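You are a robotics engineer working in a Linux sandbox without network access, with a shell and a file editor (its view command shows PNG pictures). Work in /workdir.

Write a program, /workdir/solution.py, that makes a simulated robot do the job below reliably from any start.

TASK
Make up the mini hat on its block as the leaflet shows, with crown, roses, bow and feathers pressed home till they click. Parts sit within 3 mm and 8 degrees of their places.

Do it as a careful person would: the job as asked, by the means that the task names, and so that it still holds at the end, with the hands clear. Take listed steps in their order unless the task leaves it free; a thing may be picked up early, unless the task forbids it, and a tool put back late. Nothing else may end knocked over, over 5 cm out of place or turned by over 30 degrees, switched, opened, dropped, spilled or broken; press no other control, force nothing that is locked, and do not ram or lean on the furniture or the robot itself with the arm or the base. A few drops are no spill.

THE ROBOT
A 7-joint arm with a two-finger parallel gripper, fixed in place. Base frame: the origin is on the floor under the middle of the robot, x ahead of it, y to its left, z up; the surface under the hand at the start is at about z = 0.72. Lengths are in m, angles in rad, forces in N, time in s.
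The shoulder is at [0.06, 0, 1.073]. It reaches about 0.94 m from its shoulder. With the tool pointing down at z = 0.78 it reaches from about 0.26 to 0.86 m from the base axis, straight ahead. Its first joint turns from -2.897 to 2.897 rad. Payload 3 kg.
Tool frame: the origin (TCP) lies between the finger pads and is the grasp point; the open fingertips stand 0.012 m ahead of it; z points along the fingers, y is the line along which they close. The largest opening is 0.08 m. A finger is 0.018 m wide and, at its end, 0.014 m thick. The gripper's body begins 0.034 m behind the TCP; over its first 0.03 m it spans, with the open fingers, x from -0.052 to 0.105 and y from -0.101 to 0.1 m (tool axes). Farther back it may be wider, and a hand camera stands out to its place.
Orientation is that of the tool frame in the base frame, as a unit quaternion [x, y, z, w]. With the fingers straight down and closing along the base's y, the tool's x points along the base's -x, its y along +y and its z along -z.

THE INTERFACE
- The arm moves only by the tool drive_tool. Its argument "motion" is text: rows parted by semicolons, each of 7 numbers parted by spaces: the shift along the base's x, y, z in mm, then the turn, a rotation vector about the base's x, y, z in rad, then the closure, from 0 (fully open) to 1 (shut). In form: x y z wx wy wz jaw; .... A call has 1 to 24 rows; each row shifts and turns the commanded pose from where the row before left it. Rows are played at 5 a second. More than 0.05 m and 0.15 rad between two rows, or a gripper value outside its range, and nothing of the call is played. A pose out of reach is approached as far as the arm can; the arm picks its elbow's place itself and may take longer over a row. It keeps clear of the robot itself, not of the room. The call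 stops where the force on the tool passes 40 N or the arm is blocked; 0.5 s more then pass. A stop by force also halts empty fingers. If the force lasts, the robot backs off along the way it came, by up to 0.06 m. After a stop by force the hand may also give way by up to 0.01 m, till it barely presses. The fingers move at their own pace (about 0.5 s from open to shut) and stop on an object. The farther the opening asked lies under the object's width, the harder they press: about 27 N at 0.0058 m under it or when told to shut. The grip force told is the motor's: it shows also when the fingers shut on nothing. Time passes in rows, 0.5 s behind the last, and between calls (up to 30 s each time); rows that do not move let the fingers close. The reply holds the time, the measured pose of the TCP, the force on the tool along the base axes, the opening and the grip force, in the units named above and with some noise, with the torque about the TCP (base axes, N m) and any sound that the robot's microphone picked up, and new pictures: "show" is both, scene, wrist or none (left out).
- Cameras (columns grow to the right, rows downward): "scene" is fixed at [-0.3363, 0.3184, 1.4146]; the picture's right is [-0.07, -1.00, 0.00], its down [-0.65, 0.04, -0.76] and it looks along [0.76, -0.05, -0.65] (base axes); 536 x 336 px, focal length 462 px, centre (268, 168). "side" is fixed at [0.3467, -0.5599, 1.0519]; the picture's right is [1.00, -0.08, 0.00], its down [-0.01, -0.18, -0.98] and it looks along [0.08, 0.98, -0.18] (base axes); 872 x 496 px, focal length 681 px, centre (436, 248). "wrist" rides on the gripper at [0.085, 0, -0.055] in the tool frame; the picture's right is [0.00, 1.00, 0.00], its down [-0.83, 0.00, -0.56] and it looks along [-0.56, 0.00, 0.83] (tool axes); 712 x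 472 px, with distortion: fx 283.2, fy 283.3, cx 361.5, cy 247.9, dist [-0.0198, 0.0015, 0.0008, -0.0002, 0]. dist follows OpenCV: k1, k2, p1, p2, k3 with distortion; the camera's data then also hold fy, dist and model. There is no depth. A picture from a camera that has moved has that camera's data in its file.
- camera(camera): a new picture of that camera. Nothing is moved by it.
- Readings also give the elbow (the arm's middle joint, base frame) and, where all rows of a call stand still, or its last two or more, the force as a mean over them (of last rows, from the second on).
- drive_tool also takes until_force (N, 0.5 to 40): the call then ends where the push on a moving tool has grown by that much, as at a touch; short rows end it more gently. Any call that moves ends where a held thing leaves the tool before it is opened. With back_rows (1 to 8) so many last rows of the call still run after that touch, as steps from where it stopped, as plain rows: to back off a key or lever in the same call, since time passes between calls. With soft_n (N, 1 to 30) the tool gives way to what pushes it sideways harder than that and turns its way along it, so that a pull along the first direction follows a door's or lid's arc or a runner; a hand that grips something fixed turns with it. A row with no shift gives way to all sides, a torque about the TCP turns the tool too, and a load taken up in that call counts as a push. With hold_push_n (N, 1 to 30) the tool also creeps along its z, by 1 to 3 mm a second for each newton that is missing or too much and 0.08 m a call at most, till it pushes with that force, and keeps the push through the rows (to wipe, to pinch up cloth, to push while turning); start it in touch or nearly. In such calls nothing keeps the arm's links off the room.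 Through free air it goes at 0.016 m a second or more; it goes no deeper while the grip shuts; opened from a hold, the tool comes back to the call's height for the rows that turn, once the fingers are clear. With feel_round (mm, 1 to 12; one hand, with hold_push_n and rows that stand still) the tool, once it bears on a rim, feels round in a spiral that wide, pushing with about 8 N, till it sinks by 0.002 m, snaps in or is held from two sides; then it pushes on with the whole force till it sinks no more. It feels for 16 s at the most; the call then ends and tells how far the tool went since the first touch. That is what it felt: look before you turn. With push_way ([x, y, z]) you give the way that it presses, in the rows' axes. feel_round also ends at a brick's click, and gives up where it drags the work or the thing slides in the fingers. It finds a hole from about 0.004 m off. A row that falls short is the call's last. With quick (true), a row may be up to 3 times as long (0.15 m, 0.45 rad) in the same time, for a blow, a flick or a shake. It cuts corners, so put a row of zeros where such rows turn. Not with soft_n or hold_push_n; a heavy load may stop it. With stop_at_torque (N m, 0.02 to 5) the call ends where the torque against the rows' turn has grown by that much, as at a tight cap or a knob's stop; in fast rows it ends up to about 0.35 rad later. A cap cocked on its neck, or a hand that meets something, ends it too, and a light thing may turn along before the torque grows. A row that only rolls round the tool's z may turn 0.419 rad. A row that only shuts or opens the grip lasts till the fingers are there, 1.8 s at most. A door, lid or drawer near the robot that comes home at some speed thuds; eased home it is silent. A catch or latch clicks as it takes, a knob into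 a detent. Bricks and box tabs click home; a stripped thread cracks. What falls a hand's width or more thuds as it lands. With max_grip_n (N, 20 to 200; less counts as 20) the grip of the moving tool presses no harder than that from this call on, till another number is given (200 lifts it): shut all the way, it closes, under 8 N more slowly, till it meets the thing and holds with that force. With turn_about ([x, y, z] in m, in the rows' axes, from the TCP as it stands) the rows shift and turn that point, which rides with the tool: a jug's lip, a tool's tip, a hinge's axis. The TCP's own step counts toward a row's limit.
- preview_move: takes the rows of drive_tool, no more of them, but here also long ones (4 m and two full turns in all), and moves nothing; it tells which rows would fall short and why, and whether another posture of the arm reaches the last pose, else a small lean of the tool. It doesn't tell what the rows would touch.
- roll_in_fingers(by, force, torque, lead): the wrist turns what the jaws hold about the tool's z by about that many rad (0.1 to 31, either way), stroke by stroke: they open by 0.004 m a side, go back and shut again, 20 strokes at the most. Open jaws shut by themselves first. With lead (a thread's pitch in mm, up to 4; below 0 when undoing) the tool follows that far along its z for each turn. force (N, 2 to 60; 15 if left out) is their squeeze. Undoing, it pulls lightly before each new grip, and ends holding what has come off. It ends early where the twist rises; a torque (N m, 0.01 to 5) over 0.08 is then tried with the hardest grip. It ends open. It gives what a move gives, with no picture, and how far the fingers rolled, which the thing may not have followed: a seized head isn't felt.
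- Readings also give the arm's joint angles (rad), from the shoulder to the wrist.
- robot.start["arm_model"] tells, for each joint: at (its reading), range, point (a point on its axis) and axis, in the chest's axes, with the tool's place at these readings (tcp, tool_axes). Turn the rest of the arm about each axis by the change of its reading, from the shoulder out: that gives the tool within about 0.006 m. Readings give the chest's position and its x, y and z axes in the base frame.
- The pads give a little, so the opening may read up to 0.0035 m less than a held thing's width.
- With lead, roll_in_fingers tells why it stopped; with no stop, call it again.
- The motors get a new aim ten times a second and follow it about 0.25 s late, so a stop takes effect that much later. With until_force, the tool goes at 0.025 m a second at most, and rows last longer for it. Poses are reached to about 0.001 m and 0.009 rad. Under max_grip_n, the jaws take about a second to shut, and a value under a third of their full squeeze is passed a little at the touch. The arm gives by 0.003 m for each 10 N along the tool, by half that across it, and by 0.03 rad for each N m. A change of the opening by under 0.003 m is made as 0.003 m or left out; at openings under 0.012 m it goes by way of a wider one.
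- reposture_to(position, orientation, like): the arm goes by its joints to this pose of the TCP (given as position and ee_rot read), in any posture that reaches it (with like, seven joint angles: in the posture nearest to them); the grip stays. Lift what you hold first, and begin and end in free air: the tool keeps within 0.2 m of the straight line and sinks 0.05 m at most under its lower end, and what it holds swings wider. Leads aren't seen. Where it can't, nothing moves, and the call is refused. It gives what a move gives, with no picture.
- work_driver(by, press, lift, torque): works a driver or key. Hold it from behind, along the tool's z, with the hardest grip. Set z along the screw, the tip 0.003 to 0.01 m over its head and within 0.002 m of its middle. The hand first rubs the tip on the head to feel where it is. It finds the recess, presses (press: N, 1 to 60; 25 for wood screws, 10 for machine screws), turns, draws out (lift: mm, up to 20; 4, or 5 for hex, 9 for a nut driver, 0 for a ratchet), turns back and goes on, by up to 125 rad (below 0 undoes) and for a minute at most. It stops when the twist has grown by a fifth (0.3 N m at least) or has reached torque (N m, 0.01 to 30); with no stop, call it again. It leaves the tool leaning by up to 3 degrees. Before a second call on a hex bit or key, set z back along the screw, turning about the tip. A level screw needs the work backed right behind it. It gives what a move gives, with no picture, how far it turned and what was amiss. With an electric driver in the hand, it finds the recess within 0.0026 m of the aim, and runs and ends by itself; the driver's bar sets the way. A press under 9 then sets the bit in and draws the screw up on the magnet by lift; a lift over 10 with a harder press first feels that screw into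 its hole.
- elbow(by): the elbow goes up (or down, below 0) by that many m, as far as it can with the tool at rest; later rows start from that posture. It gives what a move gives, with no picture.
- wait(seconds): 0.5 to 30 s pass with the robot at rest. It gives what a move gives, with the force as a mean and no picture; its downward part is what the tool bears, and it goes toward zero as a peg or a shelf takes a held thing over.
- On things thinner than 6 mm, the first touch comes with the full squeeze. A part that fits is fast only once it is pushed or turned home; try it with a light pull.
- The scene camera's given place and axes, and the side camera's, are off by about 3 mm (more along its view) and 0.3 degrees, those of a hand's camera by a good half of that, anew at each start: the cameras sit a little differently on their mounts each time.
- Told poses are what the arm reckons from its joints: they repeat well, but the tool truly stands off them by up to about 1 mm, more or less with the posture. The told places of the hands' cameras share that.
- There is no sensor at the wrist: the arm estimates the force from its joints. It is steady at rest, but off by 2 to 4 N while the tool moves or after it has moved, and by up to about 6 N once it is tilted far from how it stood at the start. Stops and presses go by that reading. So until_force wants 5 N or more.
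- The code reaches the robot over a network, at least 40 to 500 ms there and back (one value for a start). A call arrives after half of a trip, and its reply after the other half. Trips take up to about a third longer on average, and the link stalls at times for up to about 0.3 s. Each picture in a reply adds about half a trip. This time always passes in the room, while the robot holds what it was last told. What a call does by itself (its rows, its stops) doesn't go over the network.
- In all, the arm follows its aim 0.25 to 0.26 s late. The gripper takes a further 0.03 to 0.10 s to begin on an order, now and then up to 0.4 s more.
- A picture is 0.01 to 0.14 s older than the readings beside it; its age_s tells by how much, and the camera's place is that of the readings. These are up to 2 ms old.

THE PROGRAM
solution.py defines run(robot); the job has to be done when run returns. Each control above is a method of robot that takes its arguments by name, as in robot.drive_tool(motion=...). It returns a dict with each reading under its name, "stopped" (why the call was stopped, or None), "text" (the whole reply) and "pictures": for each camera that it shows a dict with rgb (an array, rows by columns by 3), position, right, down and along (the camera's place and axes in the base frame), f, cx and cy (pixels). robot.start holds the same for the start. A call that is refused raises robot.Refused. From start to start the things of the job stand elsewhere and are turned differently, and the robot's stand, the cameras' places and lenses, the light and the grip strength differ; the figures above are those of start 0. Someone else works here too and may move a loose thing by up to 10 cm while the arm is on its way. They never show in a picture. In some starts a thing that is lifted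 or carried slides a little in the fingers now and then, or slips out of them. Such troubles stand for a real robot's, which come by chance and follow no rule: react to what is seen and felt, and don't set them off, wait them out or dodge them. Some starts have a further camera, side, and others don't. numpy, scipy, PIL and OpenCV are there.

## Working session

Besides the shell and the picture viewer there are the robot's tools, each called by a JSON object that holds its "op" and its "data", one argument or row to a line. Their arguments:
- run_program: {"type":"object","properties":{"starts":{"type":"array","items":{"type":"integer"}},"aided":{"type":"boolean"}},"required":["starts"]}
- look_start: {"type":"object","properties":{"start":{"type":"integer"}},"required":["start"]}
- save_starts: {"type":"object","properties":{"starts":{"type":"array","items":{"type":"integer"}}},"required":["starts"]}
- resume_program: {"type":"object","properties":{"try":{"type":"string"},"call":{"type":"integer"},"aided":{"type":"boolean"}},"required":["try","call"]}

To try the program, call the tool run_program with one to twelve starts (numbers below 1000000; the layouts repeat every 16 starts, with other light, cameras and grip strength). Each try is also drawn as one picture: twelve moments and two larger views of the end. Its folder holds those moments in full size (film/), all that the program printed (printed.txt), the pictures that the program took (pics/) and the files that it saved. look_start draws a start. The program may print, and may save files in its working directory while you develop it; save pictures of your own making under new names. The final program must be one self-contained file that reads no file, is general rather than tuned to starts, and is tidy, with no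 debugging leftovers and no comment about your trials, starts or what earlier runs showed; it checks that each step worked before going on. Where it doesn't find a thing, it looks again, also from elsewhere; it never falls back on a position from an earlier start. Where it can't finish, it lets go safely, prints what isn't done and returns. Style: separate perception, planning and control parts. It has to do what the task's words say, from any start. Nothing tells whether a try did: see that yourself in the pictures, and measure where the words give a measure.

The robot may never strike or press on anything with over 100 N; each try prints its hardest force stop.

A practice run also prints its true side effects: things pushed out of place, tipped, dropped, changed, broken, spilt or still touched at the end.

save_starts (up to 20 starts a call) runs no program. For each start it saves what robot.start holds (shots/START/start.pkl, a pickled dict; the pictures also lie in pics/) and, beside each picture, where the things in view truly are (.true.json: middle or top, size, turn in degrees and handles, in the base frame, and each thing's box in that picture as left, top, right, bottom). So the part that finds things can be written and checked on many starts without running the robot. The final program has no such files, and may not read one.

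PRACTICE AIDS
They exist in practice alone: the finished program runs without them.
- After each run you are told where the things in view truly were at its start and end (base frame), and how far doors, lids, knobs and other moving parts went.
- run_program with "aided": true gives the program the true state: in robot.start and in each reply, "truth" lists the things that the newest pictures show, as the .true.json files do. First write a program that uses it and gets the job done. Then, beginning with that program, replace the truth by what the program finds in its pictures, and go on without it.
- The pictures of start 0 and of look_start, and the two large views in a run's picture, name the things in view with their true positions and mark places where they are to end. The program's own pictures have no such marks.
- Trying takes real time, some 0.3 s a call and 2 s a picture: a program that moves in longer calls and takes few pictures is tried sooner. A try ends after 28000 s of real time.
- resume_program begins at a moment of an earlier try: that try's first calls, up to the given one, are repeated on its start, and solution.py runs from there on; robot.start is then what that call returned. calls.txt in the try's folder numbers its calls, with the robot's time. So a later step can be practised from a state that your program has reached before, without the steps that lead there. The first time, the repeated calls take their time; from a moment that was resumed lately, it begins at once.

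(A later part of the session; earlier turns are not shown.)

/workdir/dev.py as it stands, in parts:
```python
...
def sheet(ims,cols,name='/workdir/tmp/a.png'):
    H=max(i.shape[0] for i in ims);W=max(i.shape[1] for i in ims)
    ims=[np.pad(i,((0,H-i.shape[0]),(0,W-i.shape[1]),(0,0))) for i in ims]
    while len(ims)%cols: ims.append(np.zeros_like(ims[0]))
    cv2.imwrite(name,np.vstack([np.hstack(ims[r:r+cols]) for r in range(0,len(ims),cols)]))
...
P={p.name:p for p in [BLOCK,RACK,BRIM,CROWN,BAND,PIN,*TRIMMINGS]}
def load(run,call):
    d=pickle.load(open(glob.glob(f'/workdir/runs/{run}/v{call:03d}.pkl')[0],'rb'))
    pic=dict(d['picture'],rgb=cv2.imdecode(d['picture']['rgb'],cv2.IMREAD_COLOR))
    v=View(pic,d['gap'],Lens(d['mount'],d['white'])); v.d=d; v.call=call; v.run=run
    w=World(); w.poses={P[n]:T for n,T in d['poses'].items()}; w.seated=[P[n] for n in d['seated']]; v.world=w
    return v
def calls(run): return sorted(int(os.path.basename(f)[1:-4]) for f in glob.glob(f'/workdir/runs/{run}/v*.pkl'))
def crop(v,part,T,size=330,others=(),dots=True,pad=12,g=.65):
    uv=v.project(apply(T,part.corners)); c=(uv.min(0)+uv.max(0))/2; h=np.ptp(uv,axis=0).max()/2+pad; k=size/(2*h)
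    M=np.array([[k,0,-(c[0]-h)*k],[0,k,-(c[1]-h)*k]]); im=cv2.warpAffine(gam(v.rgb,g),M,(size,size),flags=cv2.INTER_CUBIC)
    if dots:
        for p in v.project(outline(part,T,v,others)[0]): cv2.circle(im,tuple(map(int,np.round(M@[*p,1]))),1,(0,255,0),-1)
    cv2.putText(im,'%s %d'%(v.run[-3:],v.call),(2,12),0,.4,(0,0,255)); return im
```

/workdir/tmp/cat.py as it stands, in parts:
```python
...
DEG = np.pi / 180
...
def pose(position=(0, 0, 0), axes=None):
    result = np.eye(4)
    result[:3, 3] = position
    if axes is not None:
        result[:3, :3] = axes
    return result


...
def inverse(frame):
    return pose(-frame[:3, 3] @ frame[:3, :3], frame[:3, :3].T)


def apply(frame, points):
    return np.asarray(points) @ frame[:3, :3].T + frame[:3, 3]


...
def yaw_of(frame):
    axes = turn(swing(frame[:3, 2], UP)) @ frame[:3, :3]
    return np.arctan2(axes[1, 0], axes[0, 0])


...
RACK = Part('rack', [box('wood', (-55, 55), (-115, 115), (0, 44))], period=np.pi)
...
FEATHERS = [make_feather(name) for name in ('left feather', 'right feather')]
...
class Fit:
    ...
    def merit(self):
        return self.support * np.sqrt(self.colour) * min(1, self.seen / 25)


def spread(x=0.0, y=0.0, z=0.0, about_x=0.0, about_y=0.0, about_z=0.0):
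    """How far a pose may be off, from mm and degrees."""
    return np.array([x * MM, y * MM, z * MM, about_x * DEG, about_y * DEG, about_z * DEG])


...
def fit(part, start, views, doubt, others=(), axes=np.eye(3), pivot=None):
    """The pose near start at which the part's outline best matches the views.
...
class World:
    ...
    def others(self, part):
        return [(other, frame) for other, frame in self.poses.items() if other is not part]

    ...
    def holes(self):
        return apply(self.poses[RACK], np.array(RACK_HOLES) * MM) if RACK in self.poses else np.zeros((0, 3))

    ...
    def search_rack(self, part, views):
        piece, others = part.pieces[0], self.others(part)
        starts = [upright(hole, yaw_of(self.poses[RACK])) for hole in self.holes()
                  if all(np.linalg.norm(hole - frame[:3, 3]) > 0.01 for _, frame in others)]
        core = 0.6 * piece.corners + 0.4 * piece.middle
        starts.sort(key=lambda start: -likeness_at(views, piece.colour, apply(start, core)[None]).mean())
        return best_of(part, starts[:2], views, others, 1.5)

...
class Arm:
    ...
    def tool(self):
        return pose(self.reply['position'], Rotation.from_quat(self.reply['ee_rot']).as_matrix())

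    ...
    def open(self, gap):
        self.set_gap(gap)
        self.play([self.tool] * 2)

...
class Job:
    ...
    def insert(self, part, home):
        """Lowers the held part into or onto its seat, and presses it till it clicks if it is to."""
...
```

```bash
cd /workdir && grep -n "mount right feather" -A75 runs/021_start2/log.txt | cut -c1-230 | head -150
```

```text
295:> mount right feather
296-  plan right feather cost 0.3 h[ 3.  0. 52.] grip [0. 0. 0.] at [497.8 424.4 816.0 y100 l0] to [360.1 433.3 814.2 y54 l0] (0.0s)
297-> take right feather
298-   #221 366s [332.8 515.1 885.5 y48 l0] F [0.3, -0.3, -0.3] g13.8   
299-   #222 368s [498.0 425.1 886.5 y101 l0] F [-0.6, 0.0, -0.9] g16.6   
300-   #223 369s [497.7 424.8 866.3 y100 l0] F [-1.0, 0.2, 0.5] g16.6   
301-   #224 370s [497.9 424.5 866.2 y100 l0] F [-1.0, 0.2, 0.4] g16.6 {'show': 'wrist'}  
302-  confirm right feather False [495.3 425.8 764.0 y-37.2 t0.0] m0.30(s0.40 c0.58 n93) err(2.5 2.9 -0.0) true y-50 t0 (0.1s)
303-> find right feather
304-   #226 372s [497.8 423.7 968.7 y100 l0] F [-0.2, -0.4, -0.4] g16.6   
305-   #227 376s [449.6 375.3 969.1 y-0 l0] F [1.0, 0.3, -1.3] g16.6   
306-   #228 377s [449.7 374.9 968.6 y-0 l0] F [1.0, 0.3, -1.3] g16.6 {'show': 'wrist'}  
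307-   #230 380s [529.0 358.1 969.1 y77 l0] F [-0.1, 0.8, -0.1] g16.6   
308-   #231 381s [528.8 358.0 969.1 y77 l0] F [-0.2, 0.8, -0.3] g16.6 {'show': 'wrist'}  
309-   #233 386s [437.3 453.2 968.4 y-77 l0] F [0.5, -1.1, 0.1] g16.6   
310-   #234 387s [437.4 453.2 968.6 y-76 l0] F [0.3, -1.0, 0.0] g16.6 {'show': 'wrist'}  
311-  search right feather [493.9 426.2 764.0 y-51.4 t0.0] m0.49 (1.6s)
312-   #236 392s [396.5 301.1 968.9 y0 l0] F [0.5, 0.0, 0.0] g16.6   
313-   #237 393s [395.9 301.5 911.2 y-0 l0] F [0.3, -0.1, 0.1] g16.6   
314-   #238 394s [395.8 301.3 911.4 y-0 l0] F [-0.1, -0.3, 0.2] g16.6 {'show': 'wrist'}  
315-   #240 397s [474.8 283.3 911.9 y78 l0] F [-0.9, -0.7, 0.6] g16.6   
316-   #241 398s [474.8 283.3 912.2 y77 l0] F [-0.9, -0.7, 0.6] g16.6 {'show': 'wrist'}  
317-   #243 403s [387.7 381.5 912.5 y-78 l0] F [-1.1, -0.6, -0.6] g16.6   
318-   #244 404s [387.7 381.5 912.6 y-77 l0] F [-1.2, -0.6, -0.8] g16.6 {'show': 'wrist'}  
319-  search right feather [494.4 425.3 764.0 y-44.5 t0.0] m0.50 (1.8s)
320-   #246 408s [387.7 381.5 919.1 y-77 l0] F [-0.5, -0.1, -0.9] g16.6   
321-   #247 411s [282.7 405.9 918.6 y0 l0] F [0.9, -0.6, 0.4] g16.6   
322-   #248 412s [283.0 405.7 918.6 y-0 l0] F [1.0, -0.7, 0.4] g16.6 {'show': 'wrist'}  
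323-   #250 415s [363.0 413.9 918.8 y77 l1] F [-0.5, 0.7, -0.4] g16.6   
324-   #251 416s [362.9 413.8 918.8 y77 l0] F [-0.4, 0.8, -0.3] g16.6 {'show': 'wrist'}  
325-   #253 421s [248.8 476.3 919.4 y-77 l0] F [0.9, -0.4, 0.4] g16.6   
326-   #254 422s [248.9 476.2 919.3 y-77 l0] F [0.9, -0.5, 0.5] g16.6 {'show': 'wrist'}  
327-  search right feather [495.2 425.4 764.0 y-41.5 t0.0] m0.45 (1.9s)
328-> survey
329-   #255 426s [249.4 476.2 1060.5 y-77 l0] F [-0.5, 0.3, 0.4] g16.6   
330-   #257 430s [42.5 450.3 1060.1 y1 l1] F [1.2, 0.5, 1.4] g16.6   
331-   #258 431s [43.7 449.9 1059.9 y0 l0] F [0.9, 0.2, 1.1] g16.6 {'show': 'wrist'}  
332-   #260 433s [144.8 441.7 1059.2 y-0 l0] F [-0.2, -0.4, -0.6] g16.6   
333-   #261 434s [144.6 441.7 1060.2 y-0 l0] F [0.0, -0.2, -0.9] g16.6 {'show': 'wrist'}  
334-   #263 436s [242.4 411.3 1059.6 y-0 l0] F [-0.4, -0.6, 0.4] g16.6   
335-   #264 436s [242.4 411.3 1059.6 y0 l0] F [-0.2, -0.5, 0.3] g16.6 {'show': 'wrist'}  
336-   #266 438s [331.1 359.3 1060.0 y-0 l0] F [0.4, 0.4, -0.3] g16.6   
337-   #267 439s [330.7 359.7 1060.0 y-0 l0] F [0.5, 0.2, -0.3] g16.6 {'show': 'wrist'}  
338-   #269 441s [404.4 289.5 1059.9 y0 l0] F [-0.1, -0.4, 0.3] g16.6   
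339-   #270 442s [404.0 289.9 1059.8 y0 l0] F [-0.2, -0.2, 0.3] g16.6 {'show': 'wrist'}  
340-   #272 444s [460.6 205.1 1060.0 y-0 l0] F [-0.7, 0.0, 0.2] g16.6   
341-   #273 445s [460.6 204.9 1060.0 y-0 l0] F [-0.7, 0.1, 0.2] g16.6 {'show': 'wrist'}  
342-   #275 447s [497.0 109.2 1060.5 y0 l0] F [-0.4, -0.2, 0.0] g16.6   
343-   #276 448s [496.6 109.6 1060.3 y0 l0] F [-0.5, -0.3, 0.2] g16.6 {'show': 'wrist'}  
344-   #278 450s [563.9 127.0 1060.2 y-0 l28] F [-2.1, 0.8, 0.0] g16.6   
345-   #279 451s [564.2 126.8 1059.7 y-0 l28] F [-1.9, 0.8, -0.3] g16.6 {'show': 'wrist'}  
346-   #281 453s [522.2 237.1 1060.6 y-0 l28] F [0.3, -0.3, 0.2] g16.6   
347-   #282 454s [522.1 236.8 1060.4 y-0 l28] F [0.2, -0.2, 0.1] g16.6 {'show': 'wrist'}  
348-   #284 456s [458.2 335.3 1059.9 y-0 l28] F [-0.4, -0.8, -1.2] g16.6   
349-   #285 457s [458.2 335.1 1059.8 y-0 l28] F [-0.4, -0.8, -1.2] g16.6 {'show': 'wrist'}  
350-   #287 459s [372.0 416.4 1060.1 y-0 l28] F [0.7, 0.0, -0.7] g16.6   
351-   #288 460s [372.1 416.1 1060.2 y-0 l28] F [0.6, 0.2, -0.7] g16.6 {'show': 'wrist'}  
352-   #290 462s [271.0 475.5 1059.5 y0 l28] F [1.2, -0.8, -0.7] g16.6   
353-   #291 463s [271.2 475.3 1059.6 y0 l28] F [1.1, -0.9, -0.7] g16.6 {'show': 'wrist'}  
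354-   #293 465s [158.1 510.5 1060.3 y0 l28] F [2.1, -0.9, 0.1] g16.6   
355-   #294 466s [158.1 510.5 1060.3 y0 l28] F [1.7, -0.8, 0.1] g16.6 {'show': 'wrist'}  
356-   #296 467s [40.9 519.5 1060.0 y-0 l28] F [0.6, -0.2, -1.2] g16.6   
357-   #297 468s [41.0 519.6 1059.9 y-0 l28] F [0.5, -0.3, -1.5] g16.6 {'show': 'wrist'}  
358-  search rack [447.7 347.7 720.0 y129.9 t0.0] m0.71 (3.1s)
359-   #299 485s [396.2 300.0 1060.2 y0 l0] F [-0.3, -0.2, 0.1] g16.6   
360-   #300 487s [395.6 301.5 912.1 y-0 l0] F [1.1, 0.1, 0.6] g16.6   
361-   #301 488s [395.5 301.4 912.2 y-0 l0] F [1.0, 0.1, 0.3] g16.6 {'show': 'wrist'}  
362-   #303 492s [473.4 283.2 911.3 y78 l0] F [-0.8, -0.2, -0.9] g16.6   
363-   #304 492s [473.4 283.2 911.4 y78 l0] F [-0.6, -0.4, -0.8] g16.6 {'show': 'wrist'}  
364-   #306 498s [386.0 380.2 911.8 y-78 l0] F [0.4, -0.6, -0.7] g16.6   
365-   #307 499s [386.1 380.1 911.8 y-78 l0] F [0.6, -0.7, -0.7] g16.6 {'show': 'wrist'}  
366-   #309 505s [467.6 389.5 912.1 y110 l0] F [-0.7, -0.6, 0.0] g16.6   
367-   #310 507s [499.6 393.8 912.0 y180 l0] F [-0.3, 0.1, 1.5] g16.6   
368-   #311 508s [499.5 393.8 912.2 y180 l0] F [-0.4, 0.0, 1.4] g16.6 {'show': 'wrist'}  
369-  search right feather [493.2 425.2 764.0 y-39.4 t0.0] m0.35 (2.9s)
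370-  search right feather [493.2 425.2 764.0 y-39.4 t0.0] m0.35 (1.5s)
--
374:> mount right feather
375-> find right feather
376-   #313 525s [396.5 300.3 911.6 y0 l1] F [0.8, -0.4, -0.3] g16.6   
377-   #314 526s [396.8 300.3 911.8 y1 l1] F [0.9, -0.3, 0.0] g16.6 {'show': 'wrist'}  
378-   #316 529s [474.2 282.4 911.9 y78 l0] F [-0.8, -0.1, 0.2] g16.6   
379-   #317 530s [474.0 282.5 912.1 y78 l0] F [-0.9, -0.1, 0.1] g16.6 {'show': 'wrist'}  
380-   #319 535s [386.4 380.7 911.9 y-78 l0] F [0.3, -0.9, 0.0] g16.6   
381-   #320 536s [386.5 380.6 912.0 y-78 l0] F [0.2, -1.0, 0.0] g16.6 {'show': 'wrist'}  
382-  search right feather [494.6 425.3 764.0 y-42.5 t0.0] m0.48 (1.9s)
383-   #322 539s [386.5 380.5 918.4 y-77 l0] F [-0.4, -0.2, -0.9] g16.6   
384-   #323 542s [283.7 406.2 918.7 y-0 l0] F [1.1, 0.2, -0.6] g16.6   
385-   #324 544s [283.9 406.1 918.7 y-0 l0] F [1.2, 0.1, -0.6] g16.6 {'show': 'wrist'}  
386-   #326 547s [363.0 413.2 918.8 y78 l0] F [0.5, -0.9, -0.2] g16.6   
387-   #327 548s [362.7 413.8 918.7 y78 l0] F [0.6, -0.4, -0.3] g16.6 {'show': 'wrist'}  
388-   #329 553s [248.6 476.6 918.7 y-77 l0] F [0.4, -1.6, 0.4] g16.6   
389-   #330 554s [248.8 476.5 918.7 y-77 l0] F [0.5, -1.6, 0.4] g16.6 {'show': 'wrist'}  
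390-  search right feather [494.7 425.3 764.0 y-46.4 t0.0] m0.44 (1.7s)
391-> survey
392-   #331 557s [248.7 476.2 1059.9 y-77 l0] F [-1.0, -0.9, -0.2] g16.6   
393-   #333 561s [42.2 449.8 1059.9 y0 l0] F [1.1, -0.2, -1.1] g16.6   
394-   #334 562s [42.4 450.0 1059.9 y-0 l0] F [1.2, 0.0, -1.3] g16.6 {'show': 'wrist'}  
395-   #336 564s [145.7 442.0 1059.7 y0 l0] F [0.4, 0.0, 0.0] g16.6   
396-   #337 565s [145.1 441.9 1059.7 y0 l0] F [0.5, -0.2, -0.4] g16.6 {'show': 'wrist'}  
397-   #339 567s [242.8 411.3 1059.9 y-0 l0] F [-1.4, -0.3, -0.7] g16.6   
398-   #340 568s [242.3 411.4 1060.1 y-0 l0] F [-1.4, -0.3, -0.5] g16.6 {'show': 'wrist'}  
399-   #342 570s [331.2 359.2 1060.5 y0 l0] F [-1.3, 0.3, 0.0] g16.6   
400-   #343 571s [330.5 359.5 1060.5 y0 l0] F [-1.2, 0.3, -0.1] g16.6 {'show': 'wrist'}  
401-   #345 572s [404.5 289.9 1059.3 y0 l0] F [-0.4, -0.5, -0.8] g16.6   
402-   #346 574s [404.0 290.2 1059.9 y-0 l0] F [-0.8, -0.4, -0.5] g16.6 {'show': 'wrist'}  
403-   #348 575s [460.8 204.6 1059.7 y0 l0] F [-0.1, 0.8, -0.3] g16.6   
404-   #349 576s [460.6 204.7 1059.9 y0 l0] F [0.1, 1.1, 0.0] g16.6 {'show': 'wrist'}  
405-   #351 578s [496.9 109.3 1059.5 y0 l0] F [0.7, 0.8, 0.5] g16.6   
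406-   #352 579s [496.7 109.5 1059.5 y0 l0] F [0.6, 0.7, 0.6] g16.6 {'show': 'wrist'}  
407-   #354 582s [564.0 127.6 1059.7 y-0 l28] F [-0.4, -0.4, -0.4] g16.6   
408-   #355 583s [564.2 127.5 1060.0 y-0 l28] F [-0.2, -0.5, -0.3] g16.6 {'show': 'wrist'}  
409-   #357 584s [523.2 237.4 1060.0 y-0 l28] F [-0.2, 0.0, -1.4] g16.6   
410-   #358 585s [522.8 236.8 1060.2 y-0 l28] F [-0.3, -0.1, -0.9] g16.6 {'show': 'wrist'}  
411-   #360 587s [457.8 335.1 1059.2 y-0 l28] F [0.8, 0.0, -1.2] g16.6   
412-   #361 588s [457.8 335.0 1059.2 y0 l28] F [0.7, 0.3, -1.2] g16.6 {'show': 'wrist'}  
413-   #363 590s [371.6 415.2 1060.5 y0 l28] F [0.5, -0.8, -0.9] g16.6   
414-   #364 591s [371.9 415.0 1060.5 y0 l28] F [0.4, -0.7, -0.9] g16.6 {'show': 'wrist'}  
415-   #366 593s [270.9 476.2 1059.7 y-0 l28] F [0.9, -0.7, -1.4] g16.6   
416-   #367 594s [271.2 475.9 1059.6 y-0 l28] F [0.6, -0.7, -1.4] g16.6 {'show': 'wrist'}  
417-   #369 596s [158.0 510.9 1060.6 y0 l28] F [1.6, -0.1, -0.6] g16.6   
418-   #370 597s [158.3 510.7 1060.4 y0 l28] F [1.2, -0.5, -0.6] g16.6 {'show': 'wrist'}  
419-   #372 599s [40.9 520.0 1060.3 y-0 l28] F [2.0, -0.7, -1.3] g16.6   
420-   #373 600s [40.8 519.9 1060.2 y-0 l28] F [1.8, -0.7, -1.6] g16.6 {'show': 'wrist'}  
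421-  search rack [447.5 347.7 720.0 y-50.1 t0.0] m0.71 (2.9s)
422-   #375 614s [396.4 300.2 1059.8 y0 l1] F [-0.4, -0.7, -0.2] g16.6   
423-   #376 616s [395.5 301.6 911.2 y0 l0] F [-0.5, -0.1, 1.2] g16.6   
424-   #377 618s [395.3 301.7 912.1 y0 l0] F [-0.8, -0.6, 1.0] g16.6 {'show': 'wrist'}  
425-   #379 621s [472.8 282.5 911.4 y78 l0] F [-1.0, -0.1, -0.8] g16.6   
426-   #380 622s [473.0 282.6 911.7 y77 l0] F [-0.6, 0.2, -0.1] g16.6 {'show': 'wrist'}  
427-   #382 627s [385.2 380.9 911.8 y-78 l0] F [0.9, -0.5, 0.2] g16.6   
428-   #383 628s [385.6 380.9 911.8 y-77 l0] F [0.8, -0.5, 0.2] g16.6 {'show': 'wrist'}  
429-   #385 634s [469.8 390.6 912.3 y110 l0] F [0.4, -0.1, -0.3] g16.6   
430-   #386 637s [499.7 394.3 911.8 y180 l0] F [-1.0, -0.1, 0.6] g16.6   
431-   #387 638s [499.6 394.4 911.9 y180 l0] F [-1.1, 0.0, 0.6] g16.6 {'show': 'wrist'}  
432-  search right feather [494.6 425.2 764.0 y-41.4 t0.0] m0.41 (2.4s)
433-  search pin [239.4 301.2 727.7 y-52.7 t81.5] m0.60 (3.9s)
434-  plan right feather cost 0.6 h[ 3.  0. 52.] grip [0. 0. 8.] at [496.9 423.3 824.0 y94 l0] to [360.1 433.3 822.2 y54 l0] (0.1s)
435-> take right feather
436-   #389 649s [497.5 423.2 912.3 y94 l0] F [-0.2, -0.8, 0.1] g16.6   
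437-   #390 650s [496.4 422.9 873.7 y95 l0] F [0.0, 0.0, 0.3] g16.6   
438-   #391 651s [496.5 422.9 874.0 y95 l0] F [-0.2, 0.2, 0.2] g16.6 {'show': 'wrist'}  
439-  confirm right feather True [493.5 425.2 764.0 y-41.8 t0.0] m0.42(s0.50 c0.71 n82) err(0.3 1.9 0.0) true y-50 t0 (0.1s)
440-   #392 652s [495.7 423.3 864.3 y94 l0] F [0.7, -0.4, 0.1] g16.6   
441-   #393 655s [495.9 423.5 823.9 y94 l0] F [-0.4, -1.3, 0.3] g16.6 {'until_force': 7}  
442-   #394 657s [495.9 423.5 823.9 y94 l0] F [-0.6, -1.0, 0.4] g2.7   
443-   #395 658s [496.0 422.9 853.5 y94 l0] F [0.7, -0.9, -1.0] g2.7   
444-   #396 659s [496.2 423.0 853.6 y94 l0] F [0.8, -0.9, -1.1] g2.7 {'show': 'wrist'}  
445-  held right feather m0.62(s0.73 c0.73 n86) d[-0.6  0.3 -0.1] r[-0.2 -0.4  0.1]; m0.71(s0.82 c0.75 n85) d[-0.2  0.2  1.2] r[-0.4 -2.3  0.5]; err(-0.8 1.8 -2.7) true y-42 t0
446-> line_up right feather
```

```bash
cd /workdir && cat > tmp/f1.py <<'E'
import sys; sys.path.insert(0,'.')
from dev import *
import re
ims=[]
for run in ['020_start6','021_start0','021_start1','021_start2','021_start3']:
    L=open(f'runs/{run}/log.txt').read().split('\n')
    for i,l in enumerate(L):
        if l.startswith('  confirm ') and 'feather' in l:
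            call=int(L[i-1].split()[0][1:]); v=load(run,call); name=' '.join(l.split()[1:3]); part=P[name]
            if part not in v.world.poses: continue
            T=v.world.poses[part]
            tr=[t for t in v.d['truth'] if 'feather' in t['name']]
            t=min(tr,key=lambda t:np.linalg.norm(t['centre']-apply(T,part.middle)))
            f=fit(part,T,[v],spread(2,2,.4,about_z=6),v.world.others(part),pivot=part.pieces[0].middle)
            h=v.world.holes(); h=h[np.argmin(np.linalg.norm(h-T[:3,3],axis=1))]
            print(run,call,name,'start y%.1f fit y%.1f true %.1f m%.2f s%.2f c%.2f'%(yaw_of(T)/DEG,yaw_of(f.pose)/DEG,t['yaw'],f.merit(),f.support,f.colour),'off hole',(f.pose[:3,3]-h)*1000, t.get('size'))
            ims.append(crop(v,part,f.pose,260,v.world.others(part)))
sheet(ims[:12],4)
E
python tmp/f1.py
```

```text
020_start6 217 left feather start y-81.4 fit y-79.7 true -78.0 m0.42 s0.60 c0.49 off hole [ 0.8   0.59 -0.01] [0.033, 0.012, 0.089]
020_start6 241 right feather start y-76.9 fit y-78.7 true -78.0 m0.63 s0.74 c0.73 off hole [0.15 0.76 0.02] [0.033, 0.012, 0.089]
021_start0 215 left feather start y-45.5 fit y-45.2 true -43.0 m0.39 s0.70 c0.31 off hole [ 0.59 -1.26 -0.01] [0.033, 0.012, 0.089]
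021_start0 235 right feather start y-41.0 fit y-39.7 true -43.0 m0.51 s0.61 c0.69 off hole [ 1.39 -0.89 -0.02] [0.033, 0.012, 0.089]
021_start1 197 left feather start y-45.0 fit y-46.9 true -46.0 m0.60 s0.74 c0.65 off hole [ 0.82 -0.64 -0.01] [0.033, 0.012, 0.089]
021_start1 220 right feather start y-47.8 fit y-46.4 true -46.0 m0.34 s0.63 c0.29 off hole [-0.53 -0.64  0.02] [0.033, 0.012, 0.089]
021_start2 203 left feather start y-38.4 fit y-34.3 true -50.0 m0.43 s0.53 c0.68 off hole [-4.5  -4.48  0.04] [0.033, 0.012, 0.089]
021_start2 224 right feather start y-35.8 fit y-36.2 true -50.0 m0.39 s0.49 c0.63 off hole [-2.11 -2.92 -0.01] [0.033, 0.012, 0.089]
021_start2 391 right feather start y-41.4 fit y-38.8 true -50.0 m0.40 s0.47 c0.74 off hole [-3.46 -3.41  0.01] [0.033, 0.012, 0.089]
021_start2 444 right feather start y-42.1 fit y-41.0 true 41.0 m0.08 s0.10 c0.61 off hole [-7.1  -4.18  7.06] [0.033, 0.012, 0.089]
021_start3 199 left feather start y-40.5 fit y-42.3 true -42.0 m0.59 s0.70 c0.70 off hole [-1.8   0.8   0.01] [0.033, 0.012, 0.089]
021_start3 220 right feather start y-34.3 fit y-41.7 true -42.0 m0.61 s0.74 c0.68 off hole [-1.88  0.52  0.02] [0.033, 0.012, 0.089]
```

View /workdir/tmp/a.png

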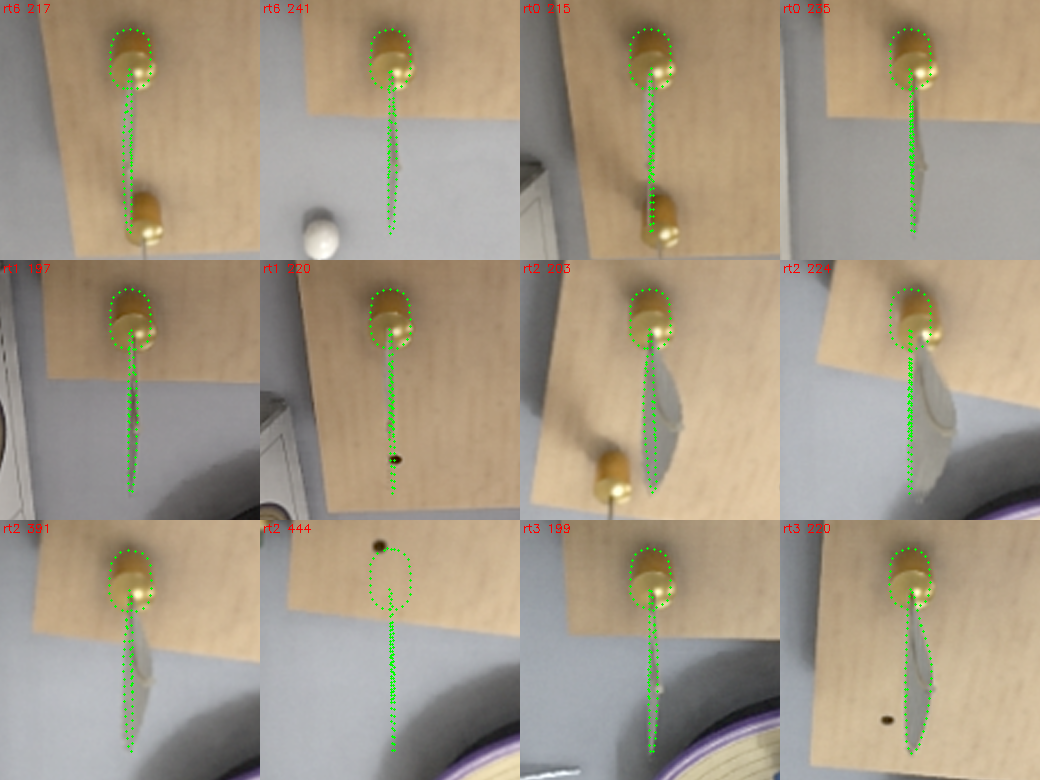

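```bash
cd /workdir && cat > tmp/f2.py <<'E'
import sys; sys.path.insert(0,'.')
from dev import *
for run in ['020_start6','021_start0','021_start1','021_start2','021_start3']:
    cs=calls(run); vs=[load(run,c) for c in cs[:19]]
    n=next(i for i,v in enumerate(vs) if P['red rose'] in v.world.poses); w=vs[n].world; tr={t['name']+str(t['centre']):t for v in vs[:n] for t in v.d['truth']}
    rk=[t for t in tr.values() if 'trimmings' in t['name']][0]
    print(run,n,'rack est',w.poses[RACK][:2,3]*1000,yaw_of(w.poses[RACK])/DEG,'true',np.array(rk['centre'])*1000,rk['yaw'],rk['size'])
    f=fit(RACK,w.poses[RACK],vs[n-4:n],spread(3,3,about_z=2),w.others(RACK)); print('   refit',f.pose[:2,3]*1000,yaw_of(f.pose)/DEG,f.merit())
    for fe in FEATHERS: w.poses.pop(fe,None)
    for fe in FEATHERS:
        f=w.search_rack(fe,vs[:n]); w.poses[fe]=f.pose
        t=min(tr.values(),key=lambda t:np.linalg.norm(t['centre']-apply(f.pose,fe.middle)))
        print('  ',fe.name,'y%.1f true %.1f m%.2f s%.2f'%(yaw_of(f.pose)/DEG,t['yaw'],f.merit(),f.support),(apply(f.pose,fe.middle)-t['centre'])*1000)
E
python tmp/f2.py; grep -n "line_up right feather" -A62 runs/021_start2/log.txt | cut -c1-200 | head -64
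```

```text
020_start6 18 rack est [ 589.63 -180.34] 101.70454130700948 true [ 589. -180.  742.] -78.0 [0.11, 0.23, 0.044]
   refit [ 589.47 -180.25] 101.69367086255461 0.7978770485790825
   left feather y-79.6 true -78.0 m0.64 s0.72 [ 0.55 -0.31  0.15]
   right feather y-78.3 true -78.0 m0.63 s0.69 [ 1.64 -0.55  0.15]
021_start0 18 rack est [601.61 190.93] -42.439207533861115 true [601. 191. 742.] -43.0 [0.11, 0.23, 0.044]
   refit [602.08 190.62] -42.46730021581615 0.7711258078691339
   left feather y-44.8 true -43.0 m0.60 s0.65 [ 1.01 -0.2   0.15]
   right feather y-44.0 true -43.0 m0.56 s0.64 [1.35 0.2  0.15]
021_start1 18 rack est [567.16 286.99] -46.17925513677771 true [567. 286. 742.] -46.0 [0.11, 0.23, 0.044]
   refit [567.54 286.6 ] -46.16749510515594 0.8190811525044575
   left feather y-46.8 true -46.0 m0.67 s0.75 [0.08 0.77 0.15]
   right feather y-47.8 true -46.0 m0.62 s0.68 [0.36 0.43 0.15]
021_start2 18 rack est [448.47 348.15] -49.81476185763717 true [444. 344. 742.] -50.0 [0.11, 0.23, 0.044]
   refit [444.88 344.88] -49.85321253017976 0.8121274723468787
   left feather y-49.6 true -50.0 m0.62 s0.71 [1.63 0.53 0.15]
   right feather y-50.1 true -50.0 m0.59 s0.66 [1.58 1.07 0.15]
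021_start3 18 rack est [565.49 163.68] -41.5750374825428 true [564. 163. 742.] -42.0 [0.11, 0.23, 0.044]
   refit [565.13 164.03] -41.583482511989175 0.6029902199724418
   left feather y-40.7 true -42.0 m0.54 s0.61 [0.79 1.6  0.15]
   right feather y-37.2 true -42.0 m0.45 s0.52 [1.16 2.17 0.15]
446:> line_up right feather
447-   #397 660s [496.1 422.8 893.4 y94 l0] F [1.0, 0.2, -0.1] g2.7   
448-   #398 663s [360.6 434.1 894.1 y54 l2] F [-0.3, -0.1, 1.0] g2.7   
449-   #399 665s [359.9 433.5 848.4 y54 l2] F [0.3, 0.4, -0.2] g2.7   
450-   #400 666s [360.0 433.5 848.5 y54 l2] F [0.4, 0.4, -0.2] g2.7 {'show': 'wrist'}  
451-  held right feather m0.63(s0.80 c0.61 n97) d[-0.   0.2 -0. ] r[0.1 0.  0.1]; m0.61(s0.77 c0.61 n95) d[1.8 0.2 1.1] r[ 0.1 -3.1  0.2]; err(-0.4 1.3 -2.7) true y-71 t2
452-  confirm brim True [317.3 467.4 748.0 y-73.6 t0.0] m0.65(s0.71 c0.83 n167) err(1.3 0.4 0.2) true y-73 t0 (0.1s)
453-> insert right feather
454-   #401 668s [359.1 432.6 838.1 y51 l3] F [-0.1, 0.4, 0.8] g2.7 {'until_force': 5}  
455-   #402 670s [358.9 432.9 830.1 y51 l3] F [-0.9, -0.1, 1.7] g2.7 {'until_force': 5} UF 
456-   #403 671s [358.9 432.6 838.1 y51 l2] F [0.1, -0.3, -0.5] g2.7   
457-   #404 673s [359.6 431.0 834.0 y51 l2] F [0.5, -0.3, 1.1] g2.7 {'until_force': 5}  
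458-   #405 675s [359.7 431.2 830.1 y52 l2] F [0.9, -0.1, 2.2] g2.7 {'until_force': 5} UF 
459-   #406 676s [359.3 431.1 837.7 y52 l2] F [0.6, -0.2, 0.0] g2.7   
460-   #407 677s [358.1 432.0 834.2 y51 l2] F [-0.1, -0.3, 0.8] g2.7 {'until_force': 5}  
461-   #408 679s [358.1 432.0 830.2 y51 l2] F [0.7, 0.2, 0.9] g2.7 {'until_force': 5} UF 
462-   #409 680s [358.2 432.2 838.1 y52 l2] F [1.0, -0.9, -1.0] g2.7   
463-   #410 681s [358.5 433.8 834.0 y51 l2] F [0.8, -0.6, 0.3] g2.7 {'until_force': 5}  
464-   #411 683s [358.6 434.0 830.2 y51 l2] F [1.0, -0.6, 1.6] g2.7 {'until_force': 5} UF 
465-   #412 684s [358.1 433.9 838.0 y51 l2] F [0.1, -0.7, -0.7] g2.7   
466-   #413 686s [359.7 432.4 833.6 y52 l2] F [0.1, 0.0, -0.2] g2.7 {'until_force': 5}  
467-   #414 687s [361.2 433.0 830.2 y51 l2] F [-0.6, -1.1, 1.0] g2.7 {'until_force': 5} UF 
468-   #415 688s [361.1 433.1 837.5 y51 l2] F [0.5, -0.5, -0.7] g2.7   
469-   #416 690s [358.4 430.7 834.2 y52 l2] F [1.2, 0.4, 1.3] g2.7 {'until_force': 5}  
470-   #417 692s [358.7 430.6 830.1 y51 l2] F [0.8, -0.3, 2.6] g2.7 {'until_force': 5} UF 
471-   #418 693s [358.7 430.4 837.8 y51 l2] F [0.3, -0.7, 0.2] g2.7   
472-   #419 694s [359.9 432.2 833.7 y52 l2] F [0.7, -0.8, 0.8] g2.7 {'until_force': 5}  
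473-   #420 696s [359.3 433.3 830.2 y51 l2] F [0.5, -0.2, 1.1] g2.7 {'until_force': 5} UF 
474-   #421 697s [359.4 433.3 837.9 y51 l2] F [0.6, -0.4, 0.0] g2.7   
475-   #422 698s [357.6 433.6 833.7 y51 l2] F [0.0, -0.4, 0.8] g2.7 {'until_force': 5}  
476-   #423 700s [356.9 433.9 829.9 y51 l3] F [0.3, -1.2, 1.6] g2.7 {'until_force': 5} UF 
477-   #424 701s [357.0 433.4 837.8 y52 l3] F [0.6, -0.9, -0.5] g2.7   
478-   #425 702s [360.4 431.3 834.1 y52 l2] F [-0.1, -0.8, 0.5] g2.7 {'until_force': 5}  
479-   #426 704s [360.3 431.3 830.2 y52 l2] F [-0.2, -0.8, 2.0] g2.7 {'until_force': 5} UF 
480-   #427 705s [360.1 431.4 837.8 y52 l2] F [0.4, -0.5, 0.4] g2.7   
481-   #428 707s [360.6 429.1 833.9 y52 l2] F [1.2, -0.4, 1.0] g2.7 {'until_force': 5}  
482-   #429 709s [359.6 429.6 826.2 y52 l2] F [1.2, 0.0, 0.7] g2.7 {'until_force': 5}  
483-   #430 711s [359.0 429.7 822.3 y52 l2] F [1.3, -0.7, 0.5] g2.7 {'until_force': 7}  
484-   #431 712s [358.9 430.1 821.4 y52 l2] F [0.4, 0.2, 0.8] g2.7 {'until_force': 8} UF 
485-   #432 714s [359.1 430.1 821.3 y52 l2] F [-0.3, 0.2, 1.7] g2.7 {'until_force': 15} UF 
486-   #433 716s [359.3 430.4 821.3 y52 l2] F [0.2, 1.0, 2.0] g2.7 {'until_force': 22} UF 
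487-   #434 719s [358.5 430.5 821.1 y52 l2] F [0.1, -0.2, 3.0] g2.7 {'until_force': 30} UF 
488-!! right feather: it did not click
489-> let_go
490-> set_down
491-   #435 721s [357.9 429.4 889.7 y52 l2] F [-0.7, -0.1, -1.2] g2.7   
492-   #436 722s [496.8 423.8 890.5 y94 l2] F [0.5, 0.4, 1.2] g2.7   
493-   #437 724s [495.6 423.0 849.3 y95 l3] F [-0.5, 0.2, -0.3] g2.7   
494-   #438 726s [495.4 424.5 832.1 y94 l2] F [-0.5, -0.6, 2.0] g2.7 {'until_force': 6} UF 
495-> release
496-   #439 728s [495.4 424.4 832.0 y94 l2] F [-0.2, -0.4, 0.9] g13.8   
497-   #440 729s [495.8 423.7 881.5 y94 l2] F [-0.7, 0.2, -0.6] g13.8   
498-> mount right feather
499-  plan right feather cost 0.4 h[ 3.  0. 52.] grip [0. 0. 0.] at [495.3 424.2 823.0 y94 l0] to [358.7 432.1 814.3 y51 l0] (0.0s)
500-> take right feather
501-   #442 731s [495.9 424.8 881.6 y94 l0] F [-0.2, 0.1, -0.8] g16.6   
502-   #443 732s [494.2 424.1 873.7 y94 l0] F [-0.4, -0.3, 0.5] g16.6   
503-   #444 733s [494.2 424.2 873.7 y94 l0] F [-0.4, -0.3, 0.4] g16.6 {'show': 'wrist'}  
504-  confirm right feather False [489.6 423.8 771.1 y-43.5 t0.3] m0.08(s0.11 c0.53 n77) err(-48.6 -21.7 80.0) true y41 t94 (0.1s)
505-> find right feather
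506-   #446 735s [494.8 423.8 976.0 y94 l0] F [-0.5, 0.3, -1.0] g16.6   
507-   #447 739s [447.9 373.6 975.7 y-0 l0] F [0.6, -0.1, -0.1] g16.6   
508-   #448 740s [447.8 373.5 975.7 y0 l0] F [0.7, -0.2, 0.2] g16.6 {'show': 'wrist'}  
```

```bash
cd /workdir && cat > tmp/f3.py <<'E'
import sys; sys.path.insert(0,'.')
from dev import *
ims=[]
for run in ['020_start6','021_start0','021_start1','021_start2','021_start3']:
    for c in calls(run):
        v=load(run,c)
        if not v.d['held']: continue
        part=P[v.d['held']]; h=part.handles[v.d['handle']]; ih=v.d['in_hand']
        fs=[fit(part,v.tool@ih,[v],d,(),v.tool[:3,:3],h.middle) for d in (spread(.8,.4,.4,.5,.7,1),spread(3,.4,3,2,8,3))]
        tip=np.array([0,0,part.corners[:,2].min()])
        if 'feather' in part.name or fs[1].merit()-fs[0].merit()>.03:
            print(run,c,part.name,*['m%.2f tip %s'%(f.merit(),(apply(inverse(v.tool)@f.pose,tip)-apply(ih,tip))*1000) for f in fs])
        if 'feather' in part.name: ims.append(crop(v,part,fs[0].pose,200))
sheet(ims[:18],6)
E
python tmp/f3.py
```

```text
020_start6 158 pink rose m0.60 tip [-0.44 -0.07 -0.3 ] m0.78 tip [-0.27 -0.78 -0.7 ]
020_start6 178 yellow rose m0.54 tip [-0.02 -0.15 -0.07] m0.73 tip [-0.16  1.01 -0.64]
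020_start6 182 yellow rose m0.73 tip [-0.03  0.05 -0.04] m0.77 tip [ 0.09  0.11 -0.17]
020_start6 203 bow m0.77 tip [-0.14  0.06 -0.12] m0.83 tip [-1.74  0.02  0.75]
020_start6 222 left feather m0.59 tip [-0.24  0.31 -0.03] m0.59 tip [-0.12  0.72 -0.39]
020_start6 226 left feather m0.54 tip [ 0.13 -0.22  0.01] m0.53 tip [ 0.93 -0.07 -0.49]
020_start6 246 right feather m0.65 tip [-0.24  0.04 -0.04] m0.64 tip [-0.12  0.16 -0.18]
020_start6 250 right feather m0.51 tip [ 0.26 -0.14  0.03] m0.52 tip [ 0.35 -0.08  0.03]
020_start6 271 pin m0.51 tip [ 0.4  -1.07  0.18] m0.59 tip [-1.72 -0.73  3.05]
020_start6 287 pin m0.68 tip [ 0.03 -0.28  0.05] m0.74 tip [-1.38 -0.43  1.18]
020_start6 291 pin m0.47 tip [0.36 0.07 0.17] m0.52 tip [ 0.6   0.13 -0.2 ]
021_start0 71 brim m0.20 tip [ 0.41 -0.06  0.15] m0.56 tip [0.31 0.06 3.75]
021_start0 121 red rose m0.72 tip [-0.07 -0.03 -0.  ] m0.75 tip [-0.97 -0.02  0.53]
021_start0 140 pink rose m0.55 tip [-0.27 -0.12 -0.21] m0.67 tip [-0.55  0.99 -0.18]
021_start0 159 yellow rose m0.58 tip [-0.3 -0.2 -0.1] m0.82 tip [-0.12  0.87 -0.6 ]
021_start0 199 bow m0.51 tip [-0.52 -0.06 -0.09] m0.78 tip [-2.78 -0.48  0.09]
021_start0 203 bow m0.76 tip [ 0.06 -0.1   0.18] m0.82 tip [-1.33  0.07  1.18]
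021_start0 220 left feather m0.54 tip [-0.34  0.27 -0.05] m0.61 tip [-0.47  0.63  0.01]
021_start0 224 left feather m0.59 tip [ 0.27 -0.02  0.04] m0.62 tip [0.33 0.03 0.16]
021_start0 240 right feather m0.58 tip [-0.54  0.36 -0.08] m0.68 tip [-1.11  1.02 -0.14]
021_start0 244 right feather m0.49 tip [ 0.39 -0.22  0.04] m0.52 tip [ 1.47 -0.22 -0.7 ]
021_start1 159 yellow rose m0.53 tip [-0.13 -0.07 -0.11] m0.79 tip [ 0.53  0.87 -0.95]
021_start1 178 bow m0.78 tip [-0.19  0.01 -0.23] m0.83 tip [-1.82 -0.15 -0.32]
021_start1 202 left feather m0.60 tip [-0.39  0.47 -0.06] m0.65 tip [-0.27  0.73 -0.3 ]
021_start1 206 left feather m0.64 tip [ 0.26 -0.13  0.02] m0.67 tip [ 1.45 -0.15 -0.78]
021_start1 225 right feather m0.59 tip [0.09 0.33 0.  ] m0.61 tip [ 0.8   0.56 -0.6 ]
021_start1 229 right feather m0.59 tip [0.43 0.02 0.05] m0.61 tip [ 1.08  0.17 -0.34]
021_start2 121 red rose m0.38 tip [-1.37 -0.22 -0.48] m0.64 tip [-2.4   1.1   0.15]
021_start2 125 red rose m0.75 tip [-0.02  0.05 -0.13] m0.78 tip [ 0.25  0.1  -0.41]
021_start2 146 pink rose m0.65 tip [ 0.15 -0.11 -0.04] m0.72 tip [ 0.08 -0.37 -0.43]
021_start2 191 bow m0.64 tip [ 0.   -0.06 -0.14] m0.76 tip [-1.11  0.14  0.22]
021_start2 208 left feather m0.44 tip [-0.13  0.17 -0.02] m0.45 tip [-0.05  0.39 -0.13]
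021_start2 212 left feather m0.62 tip [ 0.42 -0.16  0.05] m0.61 tip [ 0.68 -0.   -0.08]
021_start2 396 right feather m0.61 tip [-0.31 -0.02 -0.04] m0.62 tip [-0.37  0.12 -0.21]
021_start2 400 right feather m0.49 tip [ 0.07 -0.49  0.01] m0.48 tip [ 0.92 -0.66 -0.32]
021_start3 86 crown m0.86 tip [ 0.63 -0.14 -0.53] m0.92 tip [ 0.75 -0.16 -0.87]
021_start3 123 red rose m0.57 tip [ 0.14 -0.   -0.15] m0.81 tip [ 0.37  0.71 -0.63]
021_start3 142 pink rose m0.51 tip [-0.65  0.25 -0.34] m0.74 tip [-0.66 -1.27 -0.97]
021_start3 146 pink rose m0.72 tip [0.06 0.1  0.01] m0.76 tip [ 0.71 -0.26 -0.53]
021_start3 161 yellow rose m0.66 tip [-0.58 -0.41 -0.44] m0.81 tip [-0.27 -0.74 -0.76]
021_start3 180 bow m0.59 tip [-0.56 -0.02 -0.22] m0.86 tip [-2.82 -0.57  0.17]
021_start3 184 bow m0.61 tip [-0.02 -0.01  0.02] m0.81 tip [ 0.33 -0.05  0.61]
021_start3 204 left feather m0.57 tip [ 0.89 -0.21  0.14] m0.60 tip [ 1.76 -0.15  0.07]
021_start3 208 left feather m0.65 tip [ 0.55 -0.32  0.06] m0.68 tip [ 1.24 -0.22 -0.3 ]
021_start3 225 right feather m0.57 tip [0.42 0.04 0.06] m0.57 tip [ 1.14  0.14 -0.29]
021_start3 229 right feather m0.61 tip [ 0.59 -0.28  0.09] m0.60 tip [ 0.92 -0.17  0.05]
021_start3 298 pin m0.77 tip [0.32 0.39 0.11] m0.82 tip [0.55 0.48 0.06]
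021_start3 302 pin m0.55 tip [0.56 0.57 0.12] m0.67 tip [ 1.9   0.88 -1.17]
```

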